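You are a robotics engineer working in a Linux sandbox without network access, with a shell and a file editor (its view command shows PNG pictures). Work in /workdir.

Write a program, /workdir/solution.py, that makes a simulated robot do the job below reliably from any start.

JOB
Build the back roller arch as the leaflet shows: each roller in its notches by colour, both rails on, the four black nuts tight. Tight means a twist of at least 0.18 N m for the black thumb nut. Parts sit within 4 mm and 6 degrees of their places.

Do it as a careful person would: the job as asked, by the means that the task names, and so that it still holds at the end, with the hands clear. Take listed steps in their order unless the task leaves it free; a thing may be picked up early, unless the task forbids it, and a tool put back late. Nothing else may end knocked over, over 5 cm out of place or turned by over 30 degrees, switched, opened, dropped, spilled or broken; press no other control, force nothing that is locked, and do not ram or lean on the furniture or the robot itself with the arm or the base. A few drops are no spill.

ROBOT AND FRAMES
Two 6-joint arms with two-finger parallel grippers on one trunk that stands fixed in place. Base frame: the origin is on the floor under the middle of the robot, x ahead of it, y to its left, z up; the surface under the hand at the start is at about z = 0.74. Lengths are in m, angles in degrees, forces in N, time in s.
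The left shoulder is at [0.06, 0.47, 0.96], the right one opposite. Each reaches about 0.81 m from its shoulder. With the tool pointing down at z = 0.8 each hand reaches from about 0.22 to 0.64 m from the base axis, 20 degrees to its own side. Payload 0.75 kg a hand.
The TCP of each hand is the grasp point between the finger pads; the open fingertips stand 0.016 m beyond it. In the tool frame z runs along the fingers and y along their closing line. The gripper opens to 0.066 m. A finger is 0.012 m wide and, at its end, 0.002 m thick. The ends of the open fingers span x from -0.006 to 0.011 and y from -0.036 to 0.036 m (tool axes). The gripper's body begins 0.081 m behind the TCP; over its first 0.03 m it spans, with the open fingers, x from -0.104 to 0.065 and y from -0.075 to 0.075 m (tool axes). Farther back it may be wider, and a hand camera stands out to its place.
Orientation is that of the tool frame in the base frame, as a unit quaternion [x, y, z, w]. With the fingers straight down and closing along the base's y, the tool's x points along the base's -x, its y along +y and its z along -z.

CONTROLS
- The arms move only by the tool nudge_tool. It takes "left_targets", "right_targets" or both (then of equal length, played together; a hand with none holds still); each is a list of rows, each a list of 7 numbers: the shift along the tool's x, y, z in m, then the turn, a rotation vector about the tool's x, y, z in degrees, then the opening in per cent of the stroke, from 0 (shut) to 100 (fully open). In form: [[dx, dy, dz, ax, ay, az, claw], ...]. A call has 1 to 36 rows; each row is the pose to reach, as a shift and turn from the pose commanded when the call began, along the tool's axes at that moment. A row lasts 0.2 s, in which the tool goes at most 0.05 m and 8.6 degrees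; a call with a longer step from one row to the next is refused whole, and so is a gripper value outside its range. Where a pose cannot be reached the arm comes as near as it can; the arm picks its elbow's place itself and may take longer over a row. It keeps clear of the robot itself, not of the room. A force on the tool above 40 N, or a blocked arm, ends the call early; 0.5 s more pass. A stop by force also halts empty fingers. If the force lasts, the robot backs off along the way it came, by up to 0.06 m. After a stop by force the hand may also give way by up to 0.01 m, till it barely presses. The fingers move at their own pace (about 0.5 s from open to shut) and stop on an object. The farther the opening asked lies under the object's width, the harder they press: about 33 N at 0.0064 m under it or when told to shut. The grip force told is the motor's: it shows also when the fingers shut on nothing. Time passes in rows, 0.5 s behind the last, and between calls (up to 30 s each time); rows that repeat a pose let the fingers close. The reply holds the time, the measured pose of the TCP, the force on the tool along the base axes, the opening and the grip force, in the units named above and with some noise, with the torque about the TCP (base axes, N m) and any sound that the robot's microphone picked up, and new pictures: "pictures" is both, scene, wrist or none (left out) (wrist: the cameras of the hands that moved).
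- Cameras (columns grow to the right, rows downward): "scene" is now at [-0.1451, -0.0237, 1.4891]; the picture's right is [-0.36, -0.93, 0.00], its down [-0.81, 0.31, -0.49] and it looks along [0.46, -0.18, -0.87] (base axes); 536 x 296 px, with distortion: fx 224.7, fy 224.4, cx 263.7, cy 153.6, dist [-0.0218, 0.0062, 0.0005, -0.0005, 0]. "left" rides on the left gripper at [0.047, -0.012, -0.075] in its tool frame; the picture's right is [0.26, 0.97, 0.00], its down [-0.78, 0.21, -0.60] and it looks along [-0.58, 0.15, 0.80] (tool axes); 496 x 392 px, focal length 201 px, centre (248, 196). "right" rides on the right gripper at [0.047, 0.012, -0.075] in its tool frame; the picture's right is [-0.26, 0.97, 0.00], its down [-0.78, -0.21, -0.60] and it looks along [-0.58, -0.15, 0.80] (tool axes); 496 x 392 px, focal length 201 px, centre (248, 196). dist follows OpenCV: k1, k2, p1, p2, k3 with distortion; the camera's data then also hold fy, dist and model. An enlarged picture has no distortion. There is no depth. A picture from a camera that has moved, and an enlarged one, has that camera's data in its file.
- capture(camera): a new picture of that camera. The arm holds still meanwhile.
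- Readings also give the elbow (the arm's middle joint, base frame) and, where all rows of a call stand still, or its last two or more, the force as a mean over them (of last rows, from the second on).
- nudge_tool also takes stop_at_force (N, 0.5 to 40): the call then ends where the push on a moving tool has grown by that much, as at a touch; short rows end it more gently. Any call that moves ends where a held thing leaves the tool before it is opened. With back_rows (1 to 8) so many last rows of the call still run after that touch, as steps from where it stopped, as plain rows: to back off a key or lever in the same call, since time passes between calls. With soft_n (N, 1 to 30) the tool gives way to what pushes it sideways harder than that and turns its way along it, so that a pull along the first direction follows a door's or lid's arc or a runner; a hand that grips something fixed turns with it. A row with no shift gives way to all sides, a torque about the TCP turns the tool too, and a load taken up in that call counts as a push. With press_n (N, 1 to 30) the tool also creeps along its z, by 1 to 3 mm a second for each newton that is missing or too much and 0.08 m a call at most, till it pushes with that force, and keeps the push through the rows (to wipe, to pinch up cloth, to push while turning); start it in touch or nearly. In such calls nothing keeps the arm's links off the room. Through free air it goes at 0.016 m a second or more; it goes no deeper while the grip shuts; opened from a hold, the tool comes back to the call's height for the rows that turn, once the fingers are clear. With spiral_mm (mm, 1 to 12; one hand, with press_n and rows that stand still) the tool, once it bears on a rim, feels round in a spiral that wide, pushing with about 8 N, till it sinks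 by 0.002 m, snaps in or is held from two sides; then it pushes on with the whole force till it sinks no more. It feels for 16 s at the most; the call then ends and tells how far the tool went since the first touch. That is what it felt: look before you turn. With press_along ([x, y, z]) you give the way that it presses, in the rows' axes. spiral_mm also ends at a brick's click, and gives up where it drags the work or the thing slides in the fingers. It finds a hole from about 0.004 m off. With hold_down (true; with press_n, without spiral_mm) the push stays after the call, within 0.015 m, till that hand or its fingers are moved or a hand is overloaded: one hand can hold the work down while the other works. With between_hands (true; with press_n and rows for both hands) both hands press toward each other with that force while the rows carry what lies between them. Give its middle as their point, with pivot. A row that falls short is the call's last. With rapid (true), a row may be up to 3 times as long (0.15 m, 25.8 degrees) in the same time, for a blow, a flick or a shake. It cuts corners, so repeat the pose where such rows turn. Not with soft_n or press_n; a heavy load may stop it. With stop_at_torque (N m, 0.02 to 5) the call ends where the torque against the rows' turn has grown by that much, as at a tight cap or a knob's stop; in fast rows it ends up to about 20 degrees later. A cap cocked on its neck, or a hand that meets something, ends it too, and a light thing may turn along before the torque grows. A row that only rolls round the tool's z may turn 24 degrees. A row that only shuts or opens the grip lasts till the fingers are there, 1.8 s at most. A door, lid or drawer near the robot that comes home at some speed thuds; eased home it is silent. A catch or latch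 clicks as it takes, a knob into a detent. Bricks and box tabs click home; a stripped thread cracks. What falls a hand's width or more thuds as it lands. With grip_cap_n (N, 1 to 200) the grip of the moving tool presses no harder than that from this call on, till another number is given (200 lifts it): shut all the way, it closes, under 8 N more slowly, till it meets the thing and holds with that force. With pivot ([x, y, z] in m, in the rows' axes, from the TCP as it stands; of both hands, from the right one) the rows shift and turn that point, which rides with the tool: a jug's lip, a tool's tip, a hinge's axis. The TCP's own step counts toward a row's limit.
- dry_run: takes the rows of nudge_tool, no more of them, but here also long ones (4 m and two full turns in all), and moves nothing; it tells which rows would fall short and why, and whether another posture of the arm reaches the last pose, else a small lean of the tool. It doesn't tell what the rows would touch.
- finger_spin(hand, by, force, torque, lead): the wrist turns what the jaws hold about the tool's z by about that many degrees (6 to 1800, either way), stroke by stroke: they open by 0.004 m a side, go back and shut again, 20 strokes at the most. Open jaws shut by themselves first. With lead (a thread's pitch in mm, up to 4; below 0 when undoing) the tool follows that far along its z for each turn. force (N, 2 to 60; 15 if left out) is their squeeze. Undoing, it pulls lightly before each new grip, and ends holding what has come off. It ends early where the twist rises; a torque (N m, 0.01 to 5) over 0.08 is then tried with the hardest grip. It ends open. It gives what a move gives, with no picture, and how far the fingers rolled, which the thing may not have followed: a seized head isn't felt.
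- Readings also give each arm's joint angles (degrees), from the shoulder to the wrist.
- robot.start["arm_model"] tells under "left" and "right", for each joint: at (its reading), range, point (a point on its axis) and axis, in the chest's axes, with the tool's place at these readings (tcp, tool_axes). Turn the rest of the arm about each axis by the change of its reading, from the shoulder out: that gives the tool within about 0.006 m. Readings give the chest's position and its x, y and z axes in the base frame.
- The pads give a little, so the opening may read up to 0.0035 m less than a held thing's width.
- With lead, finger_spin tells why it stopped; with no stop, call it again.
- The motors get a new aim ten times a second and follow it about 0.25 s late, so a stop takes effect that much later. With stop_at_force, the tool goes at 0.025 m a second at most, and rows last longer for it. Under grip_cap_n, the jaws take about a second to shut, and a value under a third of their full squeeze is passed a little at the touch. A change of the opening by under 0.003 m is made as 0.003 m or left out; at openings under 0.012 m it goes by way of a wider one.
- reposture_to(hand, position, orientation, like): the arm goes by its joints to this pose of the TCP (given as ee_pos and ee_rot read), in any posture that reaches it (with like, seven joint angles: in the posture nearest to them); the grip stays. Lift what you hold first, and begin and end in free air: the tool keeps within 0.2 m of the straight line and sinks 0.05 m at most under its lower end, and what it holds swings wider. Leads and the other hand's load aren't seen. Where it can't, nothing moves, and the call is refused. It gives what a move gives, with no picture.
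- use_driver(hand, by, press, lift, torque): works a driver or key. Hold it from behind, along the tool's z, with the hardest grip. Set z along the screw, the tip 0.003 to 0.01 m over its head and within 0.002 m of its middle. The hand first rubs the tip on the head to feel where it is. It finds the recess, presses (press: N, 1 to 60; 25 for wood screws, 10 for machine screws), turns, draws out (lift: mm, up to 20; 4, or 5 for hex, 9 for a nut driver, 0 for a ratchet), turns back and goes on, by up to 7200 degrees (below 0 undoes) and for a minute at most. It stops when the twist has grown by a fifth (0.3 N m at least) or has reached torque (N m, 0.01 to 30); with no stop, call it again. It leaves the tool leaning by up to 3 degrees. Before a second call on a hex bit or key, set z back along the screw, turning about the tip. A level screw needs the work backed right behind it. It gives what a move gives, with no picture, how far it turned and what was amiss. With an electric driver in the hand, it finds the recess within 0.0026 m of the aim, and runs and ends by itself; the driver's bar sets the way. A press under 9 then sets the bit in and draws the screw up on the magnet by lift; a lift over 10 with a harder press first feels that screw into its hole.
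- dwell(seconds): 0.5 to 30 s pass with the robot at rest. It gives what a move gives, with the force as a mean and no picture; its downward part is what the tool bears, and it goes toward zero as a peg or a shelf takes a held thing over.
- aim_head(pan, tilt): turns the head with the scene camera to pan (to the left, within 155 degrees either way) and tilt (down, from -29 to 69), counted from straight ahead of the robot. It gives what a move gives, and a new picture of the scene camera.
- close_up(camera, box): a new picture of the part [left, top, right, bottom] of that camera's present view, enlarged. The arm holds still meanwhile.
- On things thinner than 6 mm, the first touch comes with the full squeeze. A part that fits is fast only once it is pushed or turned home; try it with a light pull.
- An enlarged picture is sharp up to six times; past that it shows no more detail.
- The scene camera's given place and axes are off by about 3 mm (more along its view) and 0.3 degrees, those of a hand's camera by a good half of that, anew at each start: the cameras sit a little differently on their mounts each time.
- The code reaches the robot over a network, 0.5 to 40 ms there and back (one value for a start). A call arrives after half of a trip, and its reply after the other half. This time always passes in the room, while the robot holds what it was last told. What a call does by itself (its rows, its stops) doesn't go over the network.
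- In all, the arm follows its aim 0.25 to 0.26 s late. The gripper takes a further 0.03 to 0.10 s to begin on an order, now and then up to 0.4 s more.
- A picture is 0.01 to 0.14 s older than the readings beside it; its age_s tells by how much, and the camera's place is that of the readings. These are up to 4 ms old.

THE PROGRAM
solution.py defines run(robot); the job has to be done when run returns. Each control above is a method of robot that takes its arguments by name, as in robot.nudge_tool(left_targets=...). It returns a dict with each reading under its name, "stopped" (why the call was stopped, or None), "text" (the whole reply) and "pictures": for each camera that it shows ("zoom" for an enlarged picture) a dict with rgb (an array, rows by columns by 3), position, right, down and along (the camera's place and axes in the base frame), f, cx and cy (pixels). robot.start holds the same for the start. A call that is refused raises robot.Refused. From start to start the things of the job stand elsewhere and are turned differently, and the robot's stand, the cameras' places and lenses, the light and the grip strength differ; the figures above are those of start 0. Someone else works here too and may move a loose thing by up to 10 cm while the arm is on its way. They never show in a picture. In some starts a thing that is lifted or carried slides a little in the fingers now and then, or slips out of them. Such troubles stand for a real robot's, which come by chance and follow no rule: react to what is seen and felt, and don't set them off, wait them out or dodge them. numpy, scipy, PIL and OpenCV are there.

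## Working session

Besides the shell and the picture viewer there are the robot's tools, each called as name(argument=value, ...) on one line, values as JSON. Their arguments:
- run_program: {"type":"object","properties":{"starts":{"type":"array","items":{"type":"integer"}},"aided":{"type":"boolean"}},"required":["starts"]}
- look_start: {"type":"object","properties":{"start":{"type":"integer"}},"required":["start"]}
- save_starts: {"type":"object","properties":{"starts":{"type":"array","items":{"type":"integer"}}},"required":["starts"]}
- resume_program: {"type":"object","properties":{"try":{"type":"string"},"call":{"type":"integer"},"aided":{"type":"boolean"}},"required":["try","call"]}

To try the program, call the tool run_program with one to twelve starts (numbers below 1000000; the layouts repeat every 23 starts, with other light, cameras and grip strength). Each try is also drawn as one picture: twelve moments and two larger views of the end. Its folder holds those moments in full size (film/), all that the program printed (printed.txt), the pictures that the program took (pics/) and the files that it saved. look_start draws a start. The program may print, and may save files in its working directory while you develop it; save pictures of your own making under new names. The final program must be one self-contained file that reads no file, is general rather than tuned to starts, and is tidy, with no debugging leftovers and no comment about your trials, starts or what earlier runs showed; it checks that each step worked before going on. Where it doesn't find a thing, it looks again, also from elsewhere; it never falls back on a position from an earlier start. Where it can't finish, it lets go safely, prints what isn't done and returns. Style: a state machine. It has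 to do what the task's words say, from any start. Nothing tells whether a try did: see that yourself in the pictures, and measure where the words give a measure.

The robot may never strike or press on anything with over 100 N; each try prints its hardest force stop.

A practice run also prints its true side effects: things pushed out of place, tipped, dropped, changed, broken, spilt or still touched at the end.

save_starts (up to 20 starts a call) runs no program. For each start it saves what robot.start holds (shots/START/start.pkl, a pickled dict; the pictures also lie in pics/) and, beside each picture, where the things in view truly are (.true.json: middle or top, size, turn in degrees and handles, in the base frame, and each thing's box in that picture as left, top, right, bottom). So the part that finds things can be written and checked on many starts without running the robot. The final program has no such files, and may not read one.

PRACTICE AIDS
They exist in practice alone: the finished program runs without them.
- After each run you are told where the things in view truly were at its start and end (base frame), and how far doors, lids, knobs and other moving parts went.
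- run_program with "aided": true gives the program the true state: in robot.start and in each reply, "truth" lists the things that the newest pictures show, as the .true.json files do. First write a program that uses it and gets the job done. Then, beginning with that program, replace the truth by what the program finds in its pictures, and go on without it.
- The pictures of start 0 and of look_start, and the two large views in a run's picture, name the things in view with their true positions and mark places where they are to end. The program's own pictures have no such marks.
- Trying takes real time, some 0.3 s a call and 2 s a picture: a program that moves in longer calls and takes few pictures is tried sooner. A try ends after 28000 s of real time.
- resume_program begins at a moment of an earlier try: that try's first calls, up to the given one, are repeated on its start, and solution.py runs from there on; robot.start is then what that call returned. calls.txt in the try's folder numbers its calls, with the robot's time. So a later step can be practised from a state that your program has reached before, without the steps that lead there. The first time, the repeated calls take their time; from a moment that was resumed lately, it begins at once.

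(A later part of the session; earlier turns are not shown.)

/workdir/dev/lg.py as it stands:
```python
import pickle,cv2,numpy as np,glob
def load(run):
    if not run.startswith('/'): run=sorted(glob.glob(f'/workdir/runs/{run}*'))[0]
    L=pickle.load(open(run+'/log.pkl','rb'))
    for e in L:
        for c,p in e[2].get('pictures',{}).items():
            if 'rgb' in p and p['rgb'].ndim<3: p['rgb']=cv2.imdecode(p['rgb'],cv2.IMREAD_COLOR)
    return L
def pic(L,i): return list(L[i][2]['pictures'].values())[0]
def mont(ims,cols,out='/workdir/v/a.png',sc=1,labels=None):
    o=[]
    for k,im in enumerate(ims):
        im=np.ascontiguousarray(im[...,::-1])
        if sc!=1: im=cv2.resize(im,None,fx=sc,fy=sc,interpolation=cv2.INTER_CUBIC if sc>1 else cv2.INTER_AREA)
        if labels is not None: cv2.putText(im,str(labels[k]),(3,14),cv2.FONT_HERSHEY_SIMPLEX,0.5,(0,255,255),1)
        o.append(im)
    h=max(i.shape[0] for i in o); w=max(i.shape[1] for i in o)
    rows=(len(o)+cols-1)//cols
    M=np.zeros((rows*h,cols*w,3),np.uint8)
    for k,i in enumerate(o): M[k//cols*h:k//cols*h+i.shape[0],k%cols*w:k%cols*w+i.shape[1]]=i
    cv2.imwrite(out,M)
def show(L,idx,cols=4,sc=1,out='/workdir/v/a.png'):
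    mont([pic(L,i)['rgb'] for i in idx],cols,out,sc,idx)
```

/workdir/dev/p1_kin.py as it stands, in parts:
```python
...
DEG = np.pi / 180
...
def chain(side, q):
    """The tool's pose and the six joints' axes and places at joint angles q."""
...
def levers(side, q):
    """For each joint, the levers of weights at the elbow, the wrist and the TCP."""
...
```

```bash
cd /workdir && cat dev/geo0.py && cat dev/e4.py && cat dev/an4.py
```

```text
import numpy as np, cv2
from scipy.spatial.transform import Rotation as Rot
from scipy.optimize import least_squares
from scipy.ndimage import map_coordinates
from lg import *
np.set_printoptions(precision=4,suppress=True,linewidth=200)
def rot(v): return Rot.from_rotvec(v).as_matrix()
def seg(a,b,n):
    t=((np.arange(n)+.5)/n*.8+.1)[:,None]; a=np.array(a,float);b=np.array(b,float)
    return a+t*(b-a), np.tile((b-a)/np.linalg.norm(b-a),(n,1))
def circ(c,r,n,ax=2):
    t=np.arange(n)*2*np.pi/n; P=np.c_[np.cos(t),np.sin(t),0*t]; T=np.c_[-np.sin(t),np.cos(t),0*t]
    if ax==1: P=P[:,[0,2,1]];T=T[:,[0,2,1]]
    return np.array(c)+r*P,T
def cyl(a,b,r,cam,n):
    a=np.array(a,float);b=np.array(b,float);d=(b-a)/np.linalg.norm(b-a); w=cam-a; w=w-d*(w@d); D=np.linalg.norm(w); w/=D; s=np.cross(d,w)
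    c=r/D; o=[]
    for k in (1,-1):
        e=r*(c*w+k*np.sqrt(1-c*c)*s); o.append(seg(a+e,b+e,n))
    return o
class Frame:
    g=dict(h0=.020,top=.062,a=.150,vi=.048,n1=.025,n2=.075,n3=.125,w=.0045,d1=.052,d2=.043,d3=.024,su=.165,sv=.056,sr=.003,sh=.040,bar=.150,bh=.018,L=.18,vo=.064)
    fixed=['L']
    @staticmethod
    def prof(g,u):
        rise=g['top']-g['h0'];R=(g['a']**2+rise**2)/2/rise
        return np.maximum(g['h0'],g['top']-R+np.sqrt(np.maximum(R*R-u*u,0)))
    @classmethod
    def edges(c,g,cam):
        o=[];pr=lambda u:c.prof(g,u);N=[g['n1'],g['n2'],g['n3']];D=[g['d1'],g['d2'],g['d3']];w=g['w'];L=g['L']
        for v in (g['vi'],g['vo']):
            br=[(0,N[0]-w,4),(N[0]+w,N[1]-w,8),(N[1]+w,N[2]-w,8),(N[2]+w,g['a'],4),(g['a'],L,6)]
            for a,b,n in br:
                P,T=seg([a,v,0],[b,v,0],n);P[:,2]=pr(P[:,0]);T[:,2]=(pr(P[:,0]+1e-4)-P[:,2])/1e-4;o.append((P,T))
            for u,d in zip(N,D):
                for k in (1,-1): o.append(seg([u+k*w,v,d],[u+k*w,v,pr(u+k*w)-.001],3))
                o.append(seg([u-w,v,d],[u+w,v,d],3))
        o.append(seg([0,g['vo'],0],[L,g['vo'],0],20));o.append(seg([0,g['vi'],0],[g['bar'],g['vi'],0],16))
        for u,d in zip(N,D):
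            for k in (1,-1):
                o.append(seg([u+k*w,g['vi'],d],[u+k*w,g['vo'],d],4))
                z=pr(u+k*w);o.append(seg([u+k*w,g['vi'],z],[u+k*w,g['vo'],z],4))
        o.append(seg([L,g['vi'],g['h0']],[L,g['vo'],g['h0']],5));o.append(seg([L,g['vo'],0],[L,g['vo'],g['h0']],5))
        o.append(seg([L,0,0],[L,g['vo'],0],8));o.append(seg([g['bar'],0,0],[g['bar'],g['vi'],0],8))
        for u in (L,g['bar']): o.append(seg([u,0,g['bh']],[u,g['vi'],g['bh']],8))
        P=np.vstack([p for p,t in o]);T=np.vstack([t for p,t in o]);o=[]
        for m in ([1,1,1],[1,-1,1],[-1,1,1],[-1,-1,1]):
            o.append((P*m,T*m));b=np.array([g['su'],g['sv'],0])*m
            o+=cyl(b+[0,0,g['h0']],b+[0,0,g['sh']-.001],g['sr'],cam,6);o.append(circ(b+[0,0,g['sh']],g['sr']*.8,10))
        return np.vstack([p for p,t in o]),np.vstack([t for p,t in o])
    @classmethod
    def inside(c,g,P,m=.0004):
        u,v,z=np.abs(P[...,0]),np.abs(P[...,1]),P[...,2];top=c.prof(g,u)
        for n,d in zip([g['n1'],g['n2'],g['n3']],[g['d1'],g['d2'],g['d3']]): top=np.where(np.abs(u-n)<g['w']+m,d,top)
        return (u<g['L']-m)&(((v>g['vi']+m)&(v<g['vo']-m)&(z<top-m))|((u>g['bar']+m)&(v<g['vo']-m)&(z<g['bh']-m)))|((np.hypot(u-g['su'],v-g['sv'])<g['sr']-m*2)&(z<g['sh']-m*2))
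def camR(p): return np.c_[p['right'],p['down'],p['along']]
def project(p,c,R,P):
    q=(P-c)@R; return q[:,:2]/np.maximum(q[:,2:],1e-3)*p['f']+[p['cx'],p['cy']]
def visible(M,g,P,c):
    d=c-P;d/=np.linalg.norm(d,axis=1)[:,None];s=np.geomspace(.001,.15,70)
    return ~M.inside(g,P[:,None]+d[:,None]*s[:,None]).any(1)
def prep(p):
    if 'lab' not in p:
        im=p['rgb'].astype(np.float32);Y=im@np.array([.3,.55,.15],np.float32)
        p['lab']=cv2.GaussianBlur(np.dstack([Y,im[...,0]-Y,im[...,2]-Y]),(0,0),.7)
        p['dark']=cv2.dilate((cv2.GaussianBlur(im.max(2),(0,0),1.5)<48).astype(np.uint8),np.ones((5,5)))
    return p['lab']
def search(p,uv,n,W,sig):
    lab=prep(p);s=np.arange(-W-1,W+1.01,.5);t=np.c_[-n[:,1],n[:,0]];v=0
    for k in (-1,0,1):
        q=(uv[:,None]+n[:,None]*s[:,None]+k*t[:,None]-.5).astype(np.float32)
        v=v+np.stack([map_coordinates(lab[...,i],[q[...,1],q[...,0]],order=1,mode='nearest') for i in range(3)],-1)/3
    d=v[:,2:]-v[:,:-2];s=s[1:-1];e=np.sqrt(d[...,0]**2+2*(d[...,1]**2+d[...,2]**2))
    pk=(e[:,1:-1]>=e[:,:-2])&(e[:,1:-1]>e[:,2:]);sc=pk*np.tanh(e[:,1:-1]/12)*np.exp(-.5*(s[1:-1]/sig)**2)
    k=sc.argmax(1);i=np.arange(len(k));a,b,c=e[i,k],e[i,k+1],e[i,k+2]
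    off=s[k+1]+.25*(a-c)/np.minimum(a-2*b+c,-1e-6)
    return np.clip(off,-W,W),np.tanh(b/12)*(sc.max(1)>.02)*(b>2.5)
def match(M,g,p,c,R,W,sig,dark=True):
    P,T=M.edges(g,c);uv=project(p,c,R,P);t=project(p,c,R,P+T*1e-4)-uv;t/=np.linalg.norm(t,axis=1)[:,None]+1e-12;n=np.c_[-t[:,1],t[:,0]]
    h,w=p['rgb'].shape[:2];prep(p)
    ok=(uv[:,0]>3)&(uv[:,0]<w-3)&(uv[:,1]>3)&(uv[:,1]<h-3)&((P-c)@R[:,2]>.02)
    i=np.flatnonzero(ok);i=i[visible(M,g,P[i],c)]
    if dark: i=i[p['dark'][uv[i,1].astype(int),uv[i,0].astype(int)]==0]
    if len(i)==0: return i,uv[i],n[i],np.zeros(0),np.zeros(0)
    off,wt=search(p,uv[i],n[i],W,sig)
    return i,uv[i]+n[i]*off[:,None],n[i],wt,off
def pose(v,x): return v['c']+x[:3]*.01,rot(x[3:]*.01)@v['R']
def refine(M,g,v,sched,dark=True,first=False):
    for sig in sched:
        ps=v['pics'][:1] if first or sig>2.5 else v['pics']
        ms=[match(M,g,p,v['c'],v['R'],int(np.ceil(2.5*sig*(p['f']/v['pics'][0]['f'])**.6)),sig*(p['f']/v['pics'][0]['f'])**.6,dark) for p in ps]
        P,_=M.edges(g,v['c'])
        def res(x):
            c,R=pose(v,x)
            return np.concatenate([((project(p,c,R,P[i])-q)*n).sum(1)*wt/(p['f']/v['pics'][0]['f'])**.6 for p,(i,q,n,wt,off) in zip(ps,ms)]+[x*sig*.3])
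        x=least_squares(res,np.zeros(6),loss='cauchy',f_scale=sig*.5,max_nfev=8).x;v['c'],v['R']=pose(v,x)
    i,q,n,wt,off=ms[0];return (wt*np.exp(-off**2/2)).sum(),len(i)
def coarse(M,g,v,dark=True,rng=24):
    p=v['pics'][0];lab=prep(p);gx=cv2.Sobel(lab,-1,1,0)/8;gy=cv2.Sobel(lab,-1,0,1)/8;E=[]
    wood=cv2.GaussianBlur(cv2.dilate((lab[...,1]-lab[...,2]>22).astype(np.float32),np.ones((3,3))),(0,0),1)
    for k in range(8):
        d=gx*np.cos(k*np.pi/8)+gy*np.sin(k*np.pi/8);d2=-gx*np.sin(k*np.pi/8)+gy*np.cos(k*np.pi/8)
        e=np.sqrt(d[...,0]**2+2*(d[...,1:]**2).sum(-1))-1.5*np.sqrt(d2[...,0]**2+2*(d2[...,1:]**2).sum(-1))
        E.append(np.pad(cv2.GaussianBlur(np.tanh(np.maximum(e,0)/8)*(wood if dark else 1),(0,0),1.5),60))
    E=np.array(E);out=[]
    P,T=M.edges(g,v['c']);vis=visible(M,g,P,v['c']);P=P[vis];T=T[vis]
    for roll in np.radians(np.arange(-6,6.1,1.5)):
        R=v['R']@rot([0,0,roll]);uv=project(p,v['c'],R,P);t=project(p,v['c'],R,P+T*1e-4)-uv
        k=np.round((np.arctan2(t[:,1],t[:,0])+np.pi/2)/np.pi*8).astype(int)%8
        ok=(uv[:,0]>0)&(uv[:,0]<496)&(uv[:,1]>0)&(uv[:,1]<392);u=uv[ok].astype(int)+60;k=k[ok]
        S=sum(E[kk,b-rng:b+rng+1,a-rng:a+rng+1] for (a,b),kk in zip(u,k))
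        j=np.unravel_index(S.argmax(),S.shape);m=uv[ok].mean(0)
        a=np.r_[(m-[p['cx'],p['cy']])/p['f'],1];b=np.r_[(m+[j[1]-rng,j[0]-rng]-[p['cx'],p['cy']])/p['f'],1]
        out.append((S.max(),R@rot(np.cross(b,a)/np.linalg.norm(a)/np.linalg.norm(b))))
    out.sort(key=lambda o:-o[0]);best=None
    for s,R in out[:3]:
        w=dict(v,R=R);sc=refine(M,g,w,[5,4,3,3,2,2,1.5,1],dark,True)
        if best is None or sc[0]>best[0][0]: best=sc,w
    v.update(best[1]);return best[0]
def overlay(M,g,v,p,sc=1):
    im=cv2.resize(p['rgb'],None,fx=sc,fy=sc,interpolation=cv2.INTER_CUBIC);P,T=M.edges(g,v['c']);P=P[visible(M,g,P,v['c'])];P=P[(P-v['c'])@v['R'][:,2]>.02]
    for u in project(p,v['c'],v['R'],P)*sc-.5:
        if np.abs(u).max()<5000: cv2.circle(im,(int(u[0]*16),int(u[1]*16)),14,(0,255,0),-1,cv2.LINE_AA,4)
    return im
def views(L,idx,o,Ro):
    V=[]
    for i in idx:
        ps=[pic(L,i)];j=i+1
        while j<len(L) and L[j][0]=='close_up': ps.append(pic(L,j));j+=1
        p=ps[0];V.append(dict(i=i,pics=ps,c=Ro.T@(p['position']-o),R=Ro.T@camR(p)));V[-1]['c0']=V[-1]['c'];V[-1]['R0']=V[-1]['R']
    return V
def bundle(M,g,V,sig,dark=True,prior=0.):
    keys=[k for k in g if k not in M.fixed];ms=[[match(M,g,p,v['c'],v['R'],int(np.ceil(2.5*sig*(p['f']/v['pics'][0]['f'])**.8)),sig*(p['f']/v['pics'][0]['f'])**.8,dark) for p in v['pics']] for v in V]
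    def rv(gg,v,m,x):
        c,R=pose(v,x);P,_=M.edges(gg,c)
        return np.concatenate([((project(p,c,R,P[i])-q)*n).sum(1)*wt/(p['f']/v['pics'][0]['f'])**.5 for p,(i,q,n,wt,off) in zip(v['pics'],m)]+[x*.1])
    K=len(keys);X=np.zeros(K+6*len(V))
    for it in range(3):
        gg=dict(g,**{k:g[k]+X[j]*.001 for j,k in enumerate(keys)});H=np.eye(len(X))*.05;b=np.zeros(len(X));rs=[]
        for a,(v,m) in enumerate(zip(V,ms)):
            x=X[K+6*a:K+6*a+6];r=rv(gg,v,m,x);rs.append(r)
            J=np.array([(rv(dict(gg,**{k:gg[k]+1e-5}),v,m,x)-r)/.01 for k in keys]+[(rv(gg,v,m,x+np.eye(6)[j]*1e-3)-r)/1e-3 for j in range(6)]).T
            w=1/(1+(r/(sig*.5))**2);ix=np.r_[np.arange(K),K+6*a+np.arange(6)];H[np.ix_(ix,ix)]+=J.T@(J*w[:,None]);b[ix]+=J.T@(w*r)
        X-=np.linalg.solve(H,b)
    for j,k in enumerate(keys): g[k]+=X[j]*.001
    for a,v in enumerate(V): v['c'],v['R']=pose(v,X[K+6*a:K+6*a+6])
    print('med',np.median(np.abs(np.concatenate(rs))).round(3),{k:round(float(x)*1000,2) for k,x in g.items()})
def main(robot):
    rng=np.random.default_rng(int(robot.start['left_ee_pos'][2]*1e4))
    aim={}
    for side in SIDES:
        r=robot.reposture_to(hand=side,position=[.3,.35*SIDES[side],1.0],orientation=[0,1,0,0]); aim[side]=inverse(side,pose([.3,.35*SIDES[side],1.0],DOWN))
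    def go(side,q,hold,n=None):
        a=aim[side]; n=n or int(np.ceil(np.abs(q-a).max()/(3.5*DEG)))
        while n>33: go(side,(a+q)/2,0); return go(side,q,hold)
        A=inv(forward(side,a)); rows=[]
        for k in range(1,n+1):
            t=twist(A@forward(side,a+(q-a)*k/n)); rows.append([*map(float,t[:3]),*map(float,t[3:]/DEG),100])
        aim[side]=q
        return robot.nudge_tool(**{side+'_targets':rows+[rows[-1]]*hold},pictures='none')
    for side in SIDES:
        home=aim[side]
        for k in range(14):
            while 1:
                p=np.array([rng.uniform(.33,.64),SIDES[side]*rng.uniform(-.02,.4),rng.uniform(.88,.95)])
                d=unit((p-shoulder(side))*[1,1,0]);t=rng.uniform(-5,40)*DEG*(k%2)
                T=pose(p,rot(np.cross([0,0,-1],d)*t+rng.normal(size=3)*.1)@rot([0,0,-SIDES[side]*rng.uniform(-30,100)*DEG])@DOWN)
                q=inverse(side,T)
                if q is not None and (q>JOINT_LOW+.08).all() and (q<JOINT_HIGH-.08).all(): break
            go(side,q,2)
            for j in range(4):
                s=rng.choice([-1,1],6)*np.array([.6,1.5,1.2,.7,.8,.7])*DEG*rng.uniform(1,1.5)
                for sg in (1,-1):
                    r=go(side,q+sg*s,2,n=2); LOG.notes.append((side,aim[side],sg*np.sign(s),read_joints(side,r),r[side+'_contact_force']))
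                r=robot.dwell(seconds=.5); LOG.notes[-1]+=(read_joints(side,r),)
        go(side,home,0)
from p1_kin import *
import glob,pickle
np.set_printoptions(precision=3,suppress=True,linewidth=200)
ALL=[]
for run in sorted(glob.glob('/workdir/runs/008*')):
    N=pickle.load(open(run+'/notes.pkl','rb'))
    for side in SIDES:
        rows=[(n[1],n[2],n[3],n[5] if len(n)>5 else None) for k,n in enumerate(N) if n[0]==side and k%2==1]
        ALL.append((run[-8:],side,rows))
def fit(rows,side,j,show):
    Lv=np.array([levers(s,q)[j] for s,(a,d,q,_) in zip(side,rows)]);d=np.array([r[1][j] for r in rows]);y=np.array([(r[0]-r[2])[j] for r in rows])/DEG
    A=np.c_[Lv,np.ones(len(y)),d];x=np.linalg.lstsq(A,y,rcond=1e-6)[0]
    for it in range(3):
        g=np.abs(Lv@x[:3]);A=np.c_[Lv,np.ones(len(y)),d,d*g];x=np.linalg.lstsq(A,y,rcond=1e-6)[0]
    cr=np.mean([(r[3]-r[2])[j]*r[1][j] for r in rows])/DEG
    print(show,j,x,'rms',np.std(y-A@x).round(3),'creep/s',cr.round(3))
for j in range(6):
    for run,side,rows in ALL: fit(rows,[side]*len(rows),j,run+' '+side.ljust(5))
    fit(sum([r for _,_,r in ALL],[]),sum([[s]*len(r) for _,s,r in ALL],[]),j,'ALL           ')
```

View /workdir/start0/pics/000_scene.png

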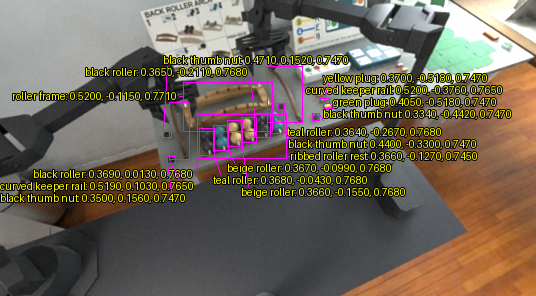

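```bash
cd /workdir/dev && cat > an5.py <<'E'
from p1_kin import *
import glob,pickle
np.set_printoptions(precision=2,suppress=True,linewidth=220)
run=sorted(glob.glob('/workdir/runs/008*'))[1]
N=pickle.load(open(run+'/notes.pkl','rb'))
for k,n in enumerate(N[:48]):
    print(n[0][0],n[1]/DEG,n[2].astype(int),(n[1]-n[3])/DEG, (n[5]-n[3])/DEG if len(n)>5 else '')
    if k%8==7: print()
E
python3 an5.py; python3 an4.py
```

```text
l [56.76 32.68 75.9   2.53 73.87 -2.1 ] [ 1  1  1 -1  1 -1] [ 0.06 -0.17 -0.1  -0.02  0.16 -0.32] 
l [55.1  28.53 72.58  4.47 71.65 -0.16] [-1 -1 -1  1 -1  1] [-0.11 -1.96 -0.69  0.25 -0.44  0.24] [ 0.   -0.02 -0.03  0.   -0.    0.  ]
l [56.55 29.04 75.49  4.23 73.59 -0.4 ] [ 1 -1  1  1  1  1] [ 0.11 -1.37 -0.13 -0.06  0.27 -0.01] 
l [55.3  32.16 72.98  2.77 71.93 -1.86] [-1  1 -1 -1 -1 -1] [-0.08 -0.32 -0.94 -0.03 -0.15 -0.06] [-0.01  0.01 -0.04  0.01 -0.02 -0.  ]
l [55.23 28.85 72.84  2.68 73.69 -0.31] [-1 -1 -1 -1  1  1] [-0.05 -1.95 -0.64 -0.16  0.03  0.44] 
l [56.62 32.35 75.63  4.32 71.83 -1.94] [ 1  1  1  1 -1 -1] [ 0.01 -0.08 -0.44  0.32  0.25 -0.15] [ 0.03  0.12  0.05  0.01 -0.03  0.01]
l [55.06 32.75 72.51  4.5  73.91 -0.12] [-1  1 -1  1  1  1] [-0.14 -0.36 -0.85  0.13  0.15  0.44] 
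l [56.79 28.45 75.96  2.5  71.61 -2.13] [ 1 -1  1 -1 -1 -1] [ 0.06 -1.9  -0.25 -0.15  0.02 -0.25] [ 0.   -0.02  0.02  0.    0.01  0.  ]

l [41.37 33.84 80.71 -2.   54.64 19.8 ] [ 1  1  1  1  1 -1] [ 0.11 -0.49  0.2   0.03 -0.03 -0.01] 
l [39.91 30.2  77.79 -3.71 52.69 21.5 ] [-1 -1 -1 -1 -1  1] [-0.06 -2.07 -0.68 -0.41 -0.42  0.37] [-0.   -0.02 -0.04  0.01 -0.02  0.  ]
l [41.29 33.66 77.94 -2.09 52.79 21.41] [ 1  1 -1  1 -1  1] [-0.13 -0.45 -0.48  0.41  0.12 -0.31] 
l [39.98 30.38 80.56 -3.62 54.54 19.88] [-1 -1  1 -1  1 -1] [-0.04 -2.13  0.33 -0.16 -0.24 -0.12] [-0.   -0.02  0.04 -0.   -0.01  0.  ]
l [41.27 33.6  77.99 -3.59 54.51 19.91] [ 1  1 -1 -1  1 -1] [ 0.04 -0.32 -1.09  0.    0.04  0.09] 
l [40.01 30.44 80.51 -2.12 52.82 21.39] [-1 -1  1  1 -1  1] [-0.13 -1.97 -0.02 -0.03 -0.26  0.25] [-0.01 -0.03  0.03 -0.   -0.01 -0.  ]
l [41.41 33.96 80.8  -3.76 54.7  19.74] [ 1  1  1 -1  1 -1] [ 0.13 -0.32 -0.26 -0.38 -0.01  0.21] 
l [39.86 30.08 77.69 -1.95 52.63 21.56] [-1 -1 -1  1 -1  1] [-0.2  -2.22 -0.27  0.08 -0.75  0.13] [-0.04 -0.05 -0.01  0.05 -0.02 -0.02]

l [59.43 33.66 60.31 -4.48 78.61 12.84] [ 1 -1  1  1 -1 -1] [ 0.08 -2.29  0.14  0.15 -0.34 -0.21] 
l [57.75 37.85 56.96 -6.44 80.84 14.8 ] [-1  1 -1 -1  1  1] [-0.01 -0.17 -1.26 -0.35  0.54  0.41] [-0.01 -0.   -0.02  0.01 -0.03  0.03]
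l [57.79 33.76 60.24 -4.53 78.66 12.89] [-1 -1  1  1 -1 -1] [ 0.05 -2.19 -0.02  0.06 -0.4  -0.03] 
l [59.39 37.75 57.04 -6.39 80.79 14.75] [ 1  1 -1 -1  1  1] [ 0.03 -0.23 -1.21 -0.15  0.42  0.22] [-0.    0.   -0.01 -0.   -0.01 -0.  ]
l [59.35 37.67 57.11 -4.57 80.75 14.71] [ 1  1 -1  1  1  1] [-0.04 -0.34 -0.99  0.1   0.21  0.08] 
l [57.83 33.84 60.17 -6.35 78.71 12.93] [-1 -1  1 -1 -1 -1] [-0.09 -2.07 -0.14 -0.18 -0.28  0.08] [-0.   -0.02  0.04 -0.   -0.01 -0.  ]
l [59.32 33.93 57.18 -4.61 78.75 12.97] [ 1 -1 -1  1 -1 -1] [-0.09 -1.84 -0.92  0.2  -0.13 -0.03] 
l [57.86 37.58 60.1  -6.31 80.7  14.67] [-1  1  1 -1  1  1] [ 0.03 -0.16 -0.42 -0.33  0.44  0.16] [ 0.02 -0.    0.07 -0.08 -0.02  0.01]

l [ 15.4   35.87  63.53   4.41  75.55 -20.43] [-1  1 -1  1  1 -1] [-0.34 -0.48 -0.64  0.27 -0.22 -0.15] 
l [ 16.91  32.1   66.55   2.64  73.54 -18.67] [ 1 -1  1 -1 -1  1] [ 0.17 -1.99 -0.17 -0.32 -0.07  0.58] [ 0.   -0.01 -0.01  0.    0.02  0.  ]
l [ 16.79  35.57  63.77   2.78  75.39 -20.29] [ 1  1 -1 -1  1 -1] [ 0.07 -0.23 -1.11  0.04  0.31 -0.21] 
l [ 15.52  32.4   66.31   4.26  73.7  -18.81] [-1 -1  1  1 -1  1] [-0.11 -2.04 -0.01  0.21 -0.28  0.25] [ 0.   -0.02  0.04  0.   -0.01 -0.  ]
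l [ 17.01  36.13  63.33   4.53  75.69 -20.55] [ 1  1 -1  1  1 -1] [ 0.06 -0.5  -0.78  0.12  0.07 -0.04] 
l [ 15.3   31.84  66.76   2.52  73.4  -18.55] [-1 -1  1 -1 -1  1] [-0.04 -2.18  0.09 -0.09 -0.39 -0.04] [-0.02 -0.09  0.08  0.02 -0.02 -0.01]
l [ 17.02  31.81  66.78   2.51  73.39 -18.54] [ 1 -1  1 -1 -1  1] [ 0.13 -2.07 -0.02 -0.09 -0.36 -0.06] 
l [ 15.29  36.15  63.31   4.54  75.7  -20.57] [-1  1 -1  1  1 -1] [-0.02 -0.25 -1.21  0.1   0.35 -0.16] [-0.01  0.06 -0.1   0.01  0.01 -0.07]

l [ 56.65  49.55  45.69   4.34  81.44 -24.53] [ 1  1 -1 -1 -1 -1] [ 0.09 -0.73 -0.26  0.07 -0.41 -0.26] 
l [ 55.05  45.54  48.89   6.21  83.58 -22.67] [-1 -1  1  1  1  1] [-0.03 -2.57  0.5   0.09 -0.24  0.24] [ 0.05 -0.04  0.01 -0.06  0.06  0.02]
l [ 56.63  45.6   48.84   6.18  81.47 -22.69] [ 1 -1  1  1 -1  1] [-0.07 -2.21 -0.31  0.14  0.09  0.06] 
l [ 55.07  49.49  45.73   4.37  83.55 -24.51] [-1  1 -1 -1  1 -1] [ 0.07 -0.56 -0.8   0.02  0.22  0.08] [-0.    0.02 -0.05 -0.    0.04 -0.  ]
l [ 55.09  45.65  48.81   4.39  83.52 -24.49] [-1 -1  1 -1  1 -1] [ 0.07 -2.53  0.28  0.08 -0.16  0.09] 
l [ 56.61  49.44  45.77   6.16  81.5  -22.71] [ 1  1 -1  1 -1  1] [-0.03 -0.53 -0.75  0.3  -0.27  0.04] [ 0.    0.02 -0.05  0.    0.02  0.  ]
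l [ 54.95  49.79  45.49   4.23  83.71 -22.55] [-1  1 -1 -1  1  1] [-0.01 -0.4  -0.89  0.06  0.7   0.14] 
l [ 56.75  45.3   49.08   6.32  81.31 -24.65] [ 1 -1  1  1 -1 -1] [ 0.05 -2.54  0.37  0.1  -0.59  0.05] [ 0.   -0.22  0.43 -0.   -0.39 -0.01]

l [ 20.31  -0.02 127.52 -12.07  23.16  39.21] [ 1 -1  1  1 -1  1] [ 0.14 -1.5   0.21  0.02 -0.56  0.19] 
l [ 18.55   4.37 124.01 -14.12  25.5   37.16] [-1  1 -1 -1  1 -1] [-0.15 -0.29 -0.72 -0.31 -0.01 -0.16] [-0.    0.   -0.05 -0.    0.06 -0.  ]
l [ 18.76   3.84 124.43 -13.87  25.22  37.4 ] [-1  1 -1 -1  1 -1] [ 0.07 -0.81 -0.26  0.11 -0.37 -0.14] 
l [ 20.1    0.51 127.1  -12.32  23.44  38.96] [ 1 -1  1  1 -1  1] [ 0.12 -1.33  0.04  0.08 -0.34 -0.07] [ 0.02 -0.01  0.02 -0.02  0.01 -0.03]
l [ 18.82   3.71 126.99 -12.38  25.14  37.47] [-1  1  1  1  1 -1] [ 0.01 -0.25 -0.16  0.03  0.06 -0.14] 
l [ 20.04   0.64 124.54 -13.81  23.51  38.9 ] [ 1 -1 -1 -1 -1  1] [ 0.26 -1.37 -0.63 -0.42 -0.47  0.48] [ 0.   -0.01 -0.06 -0.01  0.01 -0.  ]
l [ 20.29   4.33 124.04 -14.1   25.47  39.19] [ 1  1 -1 -1  1  1] [ 0.19 -0.05 -0.82 -0.11 -0.01  0.28] 
l [ 18.57   0.02 127.49 -12.09  23.18  37.18] [-1 -1  1  1 -1 -1] [ 0.07 -1.25 -0.05 -0.5  -0.14  0.67] [-0.01 -0.01  0.04 -0.   -0.02 -0.  ]

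start101 left  0 [ 0.     0.    -0.    -0.02   0.116  0.   ] rms 0.12 creep/s 0.006
start101 right 0 [ 0.     0.     0.    -0.008  0.032  0.   ] rms 0.111 creep/s -0.001
8_start3 left  0 [ 0.     0.    -0.     0.001  0.068  0.   ] rms 0.08 creep/s 0.005
8_start3 right 0 [0.    0.    0.    0.008 0.077 0.   ] rms 0.093 creep/s 0.003
_start40 left  0 [ 0.     0.     0.    -0.033  0.115  0.   ] rms 0.096 creep/s 0.003
_start40 right 0 [ 0.    -0.     0.     0.013  0.079  0.   ] rms 0.094 creep/s 0.002
ALL            0 [ 0.    -0.     0.    -0.008  0.082  0.   ] rms 0.105 creep/s 0.003
start101 left  1 [-9.009  5.594 -0.474 -1.775  0.834 -0.131] rms 0.204 creep/s 0.024
start101 right 1 [-4.741  1.465  0.466 -1.052  0.893 -0.695] rms 0.184 creep/s 0.024
8_start3 left  1 [-8.491  3.585  0.209 -1.351  1.002 -0.69 ] rms 0.18 creep/s 0.027
8_start3 right 1 [-0.6   -0.76  -1.41   0.059 -0.17   0.874] rms 0.143 creep/s 0.022
_start40 left  1 [-2.805 -0.287 -0.033 -0.359  0.527  0.395] rms 0.116 creep/s 0.027
_start40 right 1 [-0.883 -0.982 -0.883 -0.103  0.071  0.693] rms 0.172 creep/s 0.024
ALL            1 [-2.17  -0.072 -0.831 -0.245  0.233  0.676] rms 0.174 creep/s 0.025
start101 left  2 [ 0.    -3.667  1.106  0.19   0.764 -0.479] rms 0.32 creep/s 0.048
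start101 right 2 [ 0.    -1.075 -1.163  0.097  1.341 -1.548] rms 0.343 creep/s 0.036
8_start3 left  2 [ 0.     1.515 -0.291 -0.701  0.512 -0.495] rms 0.344 creep/s 0.043
8_start3 right 2 [ 0.    -1.131 -0.2   -0.058 -0.662  2.533] rms 0.227 creep/s 0.033
_start40 left  2 [ 0.    -1.209 -1.036  0.148  0.23   0.335] rms 0.193 creep/s 0.046
_start40 right 2 [ 0.     1.698 -0.217 -0.836  2.472 -4.496] rms 0.373 creep/s 0.023
ALL            2 [ 0.    -0.262 -0.236 -0.316  0.804 -3.009] rms 0.33 creep/s 0.038
start101 left  3 [ 0.     0.    -1.338 -0.051  0.158 -0.634] rms 0.156 creep/s 0.001
start101 right 3 [ 0.     0.    -1.333 -0.018  0.139 -0.163] rms 0.214 creep/s 0.006
8_start3 left  3 [ 0.    -0.    -3.629 -0.036  0.077  0.653] rms 0.192 creep/s 0.006
8_start3 right 3 [ 0.     0.    -2.76   0.018  0.032  0.584] rms 0.173 creep/s 0.006
_start40 left  3 [ 0.    -0.    -1.423  0.048  0.081  0.833] rms 0.165 creep/s 0.005
_start40 right 3 [ 0.     0.    -2.96  -0.049  0.108  0.242] rms 0.132 creep/s 0.005
ALL            3 [ 0.    -0.    -1.98  -0.013  0.099  0.434] rms 0.182 creep/s 0.005
start101 left  4 [ 0.    -0.    -2.084  0.025  0.152  0.052] rms 0.255 creep/s 0.001
start101 right 4 [ 0.    -0.    -0.165  0.013  0.178 -3.979] rms 0.258 creep/s 0.024
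8_start3 left  4 [ 0.     0.    -1.492 -0.022  0.237 -0.486] rms 0.243 creep/s 0.015
8_start3 right 4 [ 0.    -0.    -1.208 -0.043  0.203 -0.344] rms 0.203 creep/s 0.015
_start40 left  4 [ 0.    -0.    -1.072 -0.024  0.165  0.955] rms 0.186 creep/s 0.012
_start40 right 4 [ 0.    -0.    -0.821  0.003  0.208 -0.468] rms 0.244 creep/s 0.009
ALL            4 [ 0.     0.    -1.178 -0.013  0.193 -0.132] rms 0.237 creep/s 0.013
start101 left  5 [ 0.    -0.    -0.     0.048  0.147 -0.   ] rms 0.197 creep/s 0.006
start101 right 5 [ 0.    -0.     0.     0.035  0.092 -0.   ] rms 0.268 creep/s 0.005
8_start3 left  5 [ 0.    -0.     0.     0.089  0.187  0.   ] rms 0.227 creep/s 0.005
8_start3 right 5 [ 0.    -0.     0.    -0.016  0.1    0.   ] rms 0.183 creep/s -0.0
_start40 left  5 [ 0.     0.     0.    -0.005  0.102  0.   ] rms 0.192 creep/s 0.004
_start40 right 5 [0.    0.    0.    0.065 0.169 0.   ] rms 0.144 creep/s 0.0
ALL            5 [ 0.    -0.     0.     0.038  0.135 -0.   ] rms 0.212 creep/s 0.003
```

```bash
cd /workdir/dev && cat e3.py an3.py; cat > an6.py <<'E'
from p1_kin import *
import glob,pickle
np.set_printoptions(precision=2,suppress=True,linewidth=220)
R=[];Q=[]
for run in sorted(glob.glob('/workdir/runs/008*')):
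  N=pickle.load(open(run+'/notes.pkl','rb'))
  for k,n in enumerate(N):
    s,a,d,q=n[:4]
    Lv=levers(s,a)
    c=np.array([0,Lv[1]@[-2.17,-.07,-.83]-.245,-.4,-1.3*Lv[3,2],-1.2*Lv[4,2],0])
    h=np.array([.12,.23+.68*abs(c[1]+.245),.38,.12,.17,.14])
    e=(a-q)-(c+h*d)*DEG
    T,ax,pl=chain(s,a)
    dp=(np.cross(ax,T[:3,3]-pl)*e[:,None]).sum(0); dr=(ax*e[:,None]).sum(0)
    R.append(np.r_[T[:3,:3].T@dp*1000,T[:3,:3].T@dr/DEG]);Q.append(e/DEG)
R=np.array(R);Q=np.array(Q)
print(R.std(0),Q.std(0));print(np.corrcoef(R.T));print(np.corrcoef(Q.T))
for lag in (1,2,3,8): print(lag,[np.corrcoef(Q[lag:,j],Q[:-lag,j])[0,1].round(2) for j in range(6)])
print(np.histogram(Q[:,5],np.arange(-.8,.81,.1))[0]);print(np.histogram(Q[:,0],np.arange(-.4,.41,.05))[0])
E
python3 an6.py
```

```text
def main(b):
    b.park('left')
    s='right'
    rng=np.random.default_rng(1)
    for pt,yaw in [([.50,-.25,.86],0),([.36,-.3,.86],0),([.56,-.12,.88],-60)]:
        R=tool(s,pt,yaw)
        r=b.call('reposture_to',hand=s,position=pt,orientation=[float(x) for x in Rot.from_matrix(R).as_quat()])
        print(r['text'].replace('\n',' | ')[300:])
        for k in range(4): b.call('dwell',seconds=[.5,1,3,10][k])
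        def raw(d,w=(0,0,0),n=1,hold=0):
            rows=[[*map(float,R.T@np.array(d)*i/n),*map(float,np.array(w)*i/n),100] for i in range(1,n+1)]
            b.call('nudge_tool',right_targets=rows+[rows[-1]]*hold,pictures='none')
        for ax in [2,0,1]:
            for sg in [1,-1,-1,1]:
                for k in range(6):
                    raw(np.eye(3)[ax]*.003*sg)
                b.call('dwell',seconds=2)
        for k in range(25):
            raw(rng.normal(size=3)*.006,rng.normal(size=3)*.8,n=2,hold=1)
import sys
from lg import *
import base0 as B
from base0 import Rot
from scipy.optimize import least_squares
def getq(r,side):
    q0=np.radians(np.delete(r[side+'_joint angles'],2));pe=np.array(r[side+'_ee_pos']);Re=Rot.from_quat(r[side+'_ee_rot']).as_matrix()
    def f(q):
        p,R=B.fk(side,q);el=B.shoulder(side)+B.Rz(-B.SIGN[side]*q[0])@B.Ry(q[1])@[.05955,0,.3]
        return np.r_[(p-pe)/1e-4,B.rotvec(R@Re.T)/1e-3,(q-q0)/6e-4,(el-r[side+'_elbow'])/1e-4]
    return least_squares(f,q0,method='lm').x
def ik(side,p,R,q0):
    def f(q):
        a,Ra=B.fk(side,q);return np.r_[a-p,B.rotvec(Ra@R.T)*.2]
    return least_squares(f,q0,method='lm').x
def jac(side,q):
    p,R=B.fk(side,q);J=[]
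    for j in range(6):
        a,Ra=B.fk(side,q+np.eye(6)[j]*1e-6);J.append(np.r_[a-p,B.rotvec(Ra@R.T)]/1e-6)
    return np.array(J).T
def trace(L,side='right'):
    out=[];pc=None
    for n,kw,r in L:
        if n=='reposture_to': pc=np.array(kw['position']);Rc=Rot.from_quat(kw['orientation']).as_matrix()
        if pc is None or side+'_ee_pos' not in r: continue
        if n=='nudge_tool' and side+'_targets' in kw:
            w=kw[side+'_targets'][-1];pc=pc+Rc@w[:3];Rc=Rc@B.rot(np.radians(w[3:6]))
        q=getq(r,side);qc=ik(side,pc,Rc,q);tau=jac(side,q).T@np.r_[r[side+'_contact_force'],r[side+'_torque']]
        out.append((n,r['t'],q,qc,tau,np.array(r[side+'_ee_pos']),pc))
    return out
if __name__=='__main__':
    np.set_printoptions(precision=2,suppress=True,linewidth=200,formatter={'float':lambda x:'%6.2f'%x})
    T=trace(load(sys.argv[1]));q0=T[0][2]
    for n,t,q,qc,tau,p,pc in T[:62]: print(n[:5],'%5.1f'%t,np.degrees(q-q0),np.degrees(qc-q),tau,(p-pc)*1000)
[1.1  0.99 1.51 0.19 0.21 0.16] [0.12 0.21 0.32 0.18 0.23 0.22]
[[ 1.    0.07  0.43 -0.01  0.55  0.03]
 [ 0.07  1.   -0.02 -0.48  0.   -0.14]
 [ 0.43 -0.02  1.    0.14  0.65  0.03]
 [-0.01 -0.48  0.14  1.    0.09 -0.13]
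 [ 0.55  0.    0.65  0.09  1.    0.05]
 [ 0.03 -0.14  0.03 -0.13  0.05  1.  ]]
[[ 1.   -0.12  0.08 -0.4  -0.01  0.48]
 [-0.12  1.   -0.59  0.02  0.44 -0.04]
 [ 0.08 -0.59  1.   -0.04 -0.68 -0.01]
 [-0.4   0.02 -0.04  1.   -0.01 -0.63]
 [-0.01  0.44 -0.68 -0.01  1.    0.05]
 [ 0.48 -0.04 -0.01 -0.63  0.05  1.  ]]
1 [np.float64(0.08), np.float64(0.16), np.float64(0.19), np.float64(0.06), np.float64(0.12), np.float64(0.07)]
2 [np.float64(0.01), np.float64(0.09), np.float64(0.07), np.float64(0.04), np.float64(0.03), np.float64(-0.11)]
3 [np.float64(0.0), np.float64(0.11), np.float64(0.08), np.float64(0.02), np.float64(0.1), np.float64(0.03)]
8 [np.float64(0.07), np.float64(0.02), np.float64(-0.0), np.float64(0.04), np.float64(-0.09), np.float64(-0.02)]
[  1   1   1  13  21  45  71 132 130 106  89  32  17   4   3   2]
[  1   6  11  22  36  64  93 121 110  80  64  45  11   3   3   1]
```

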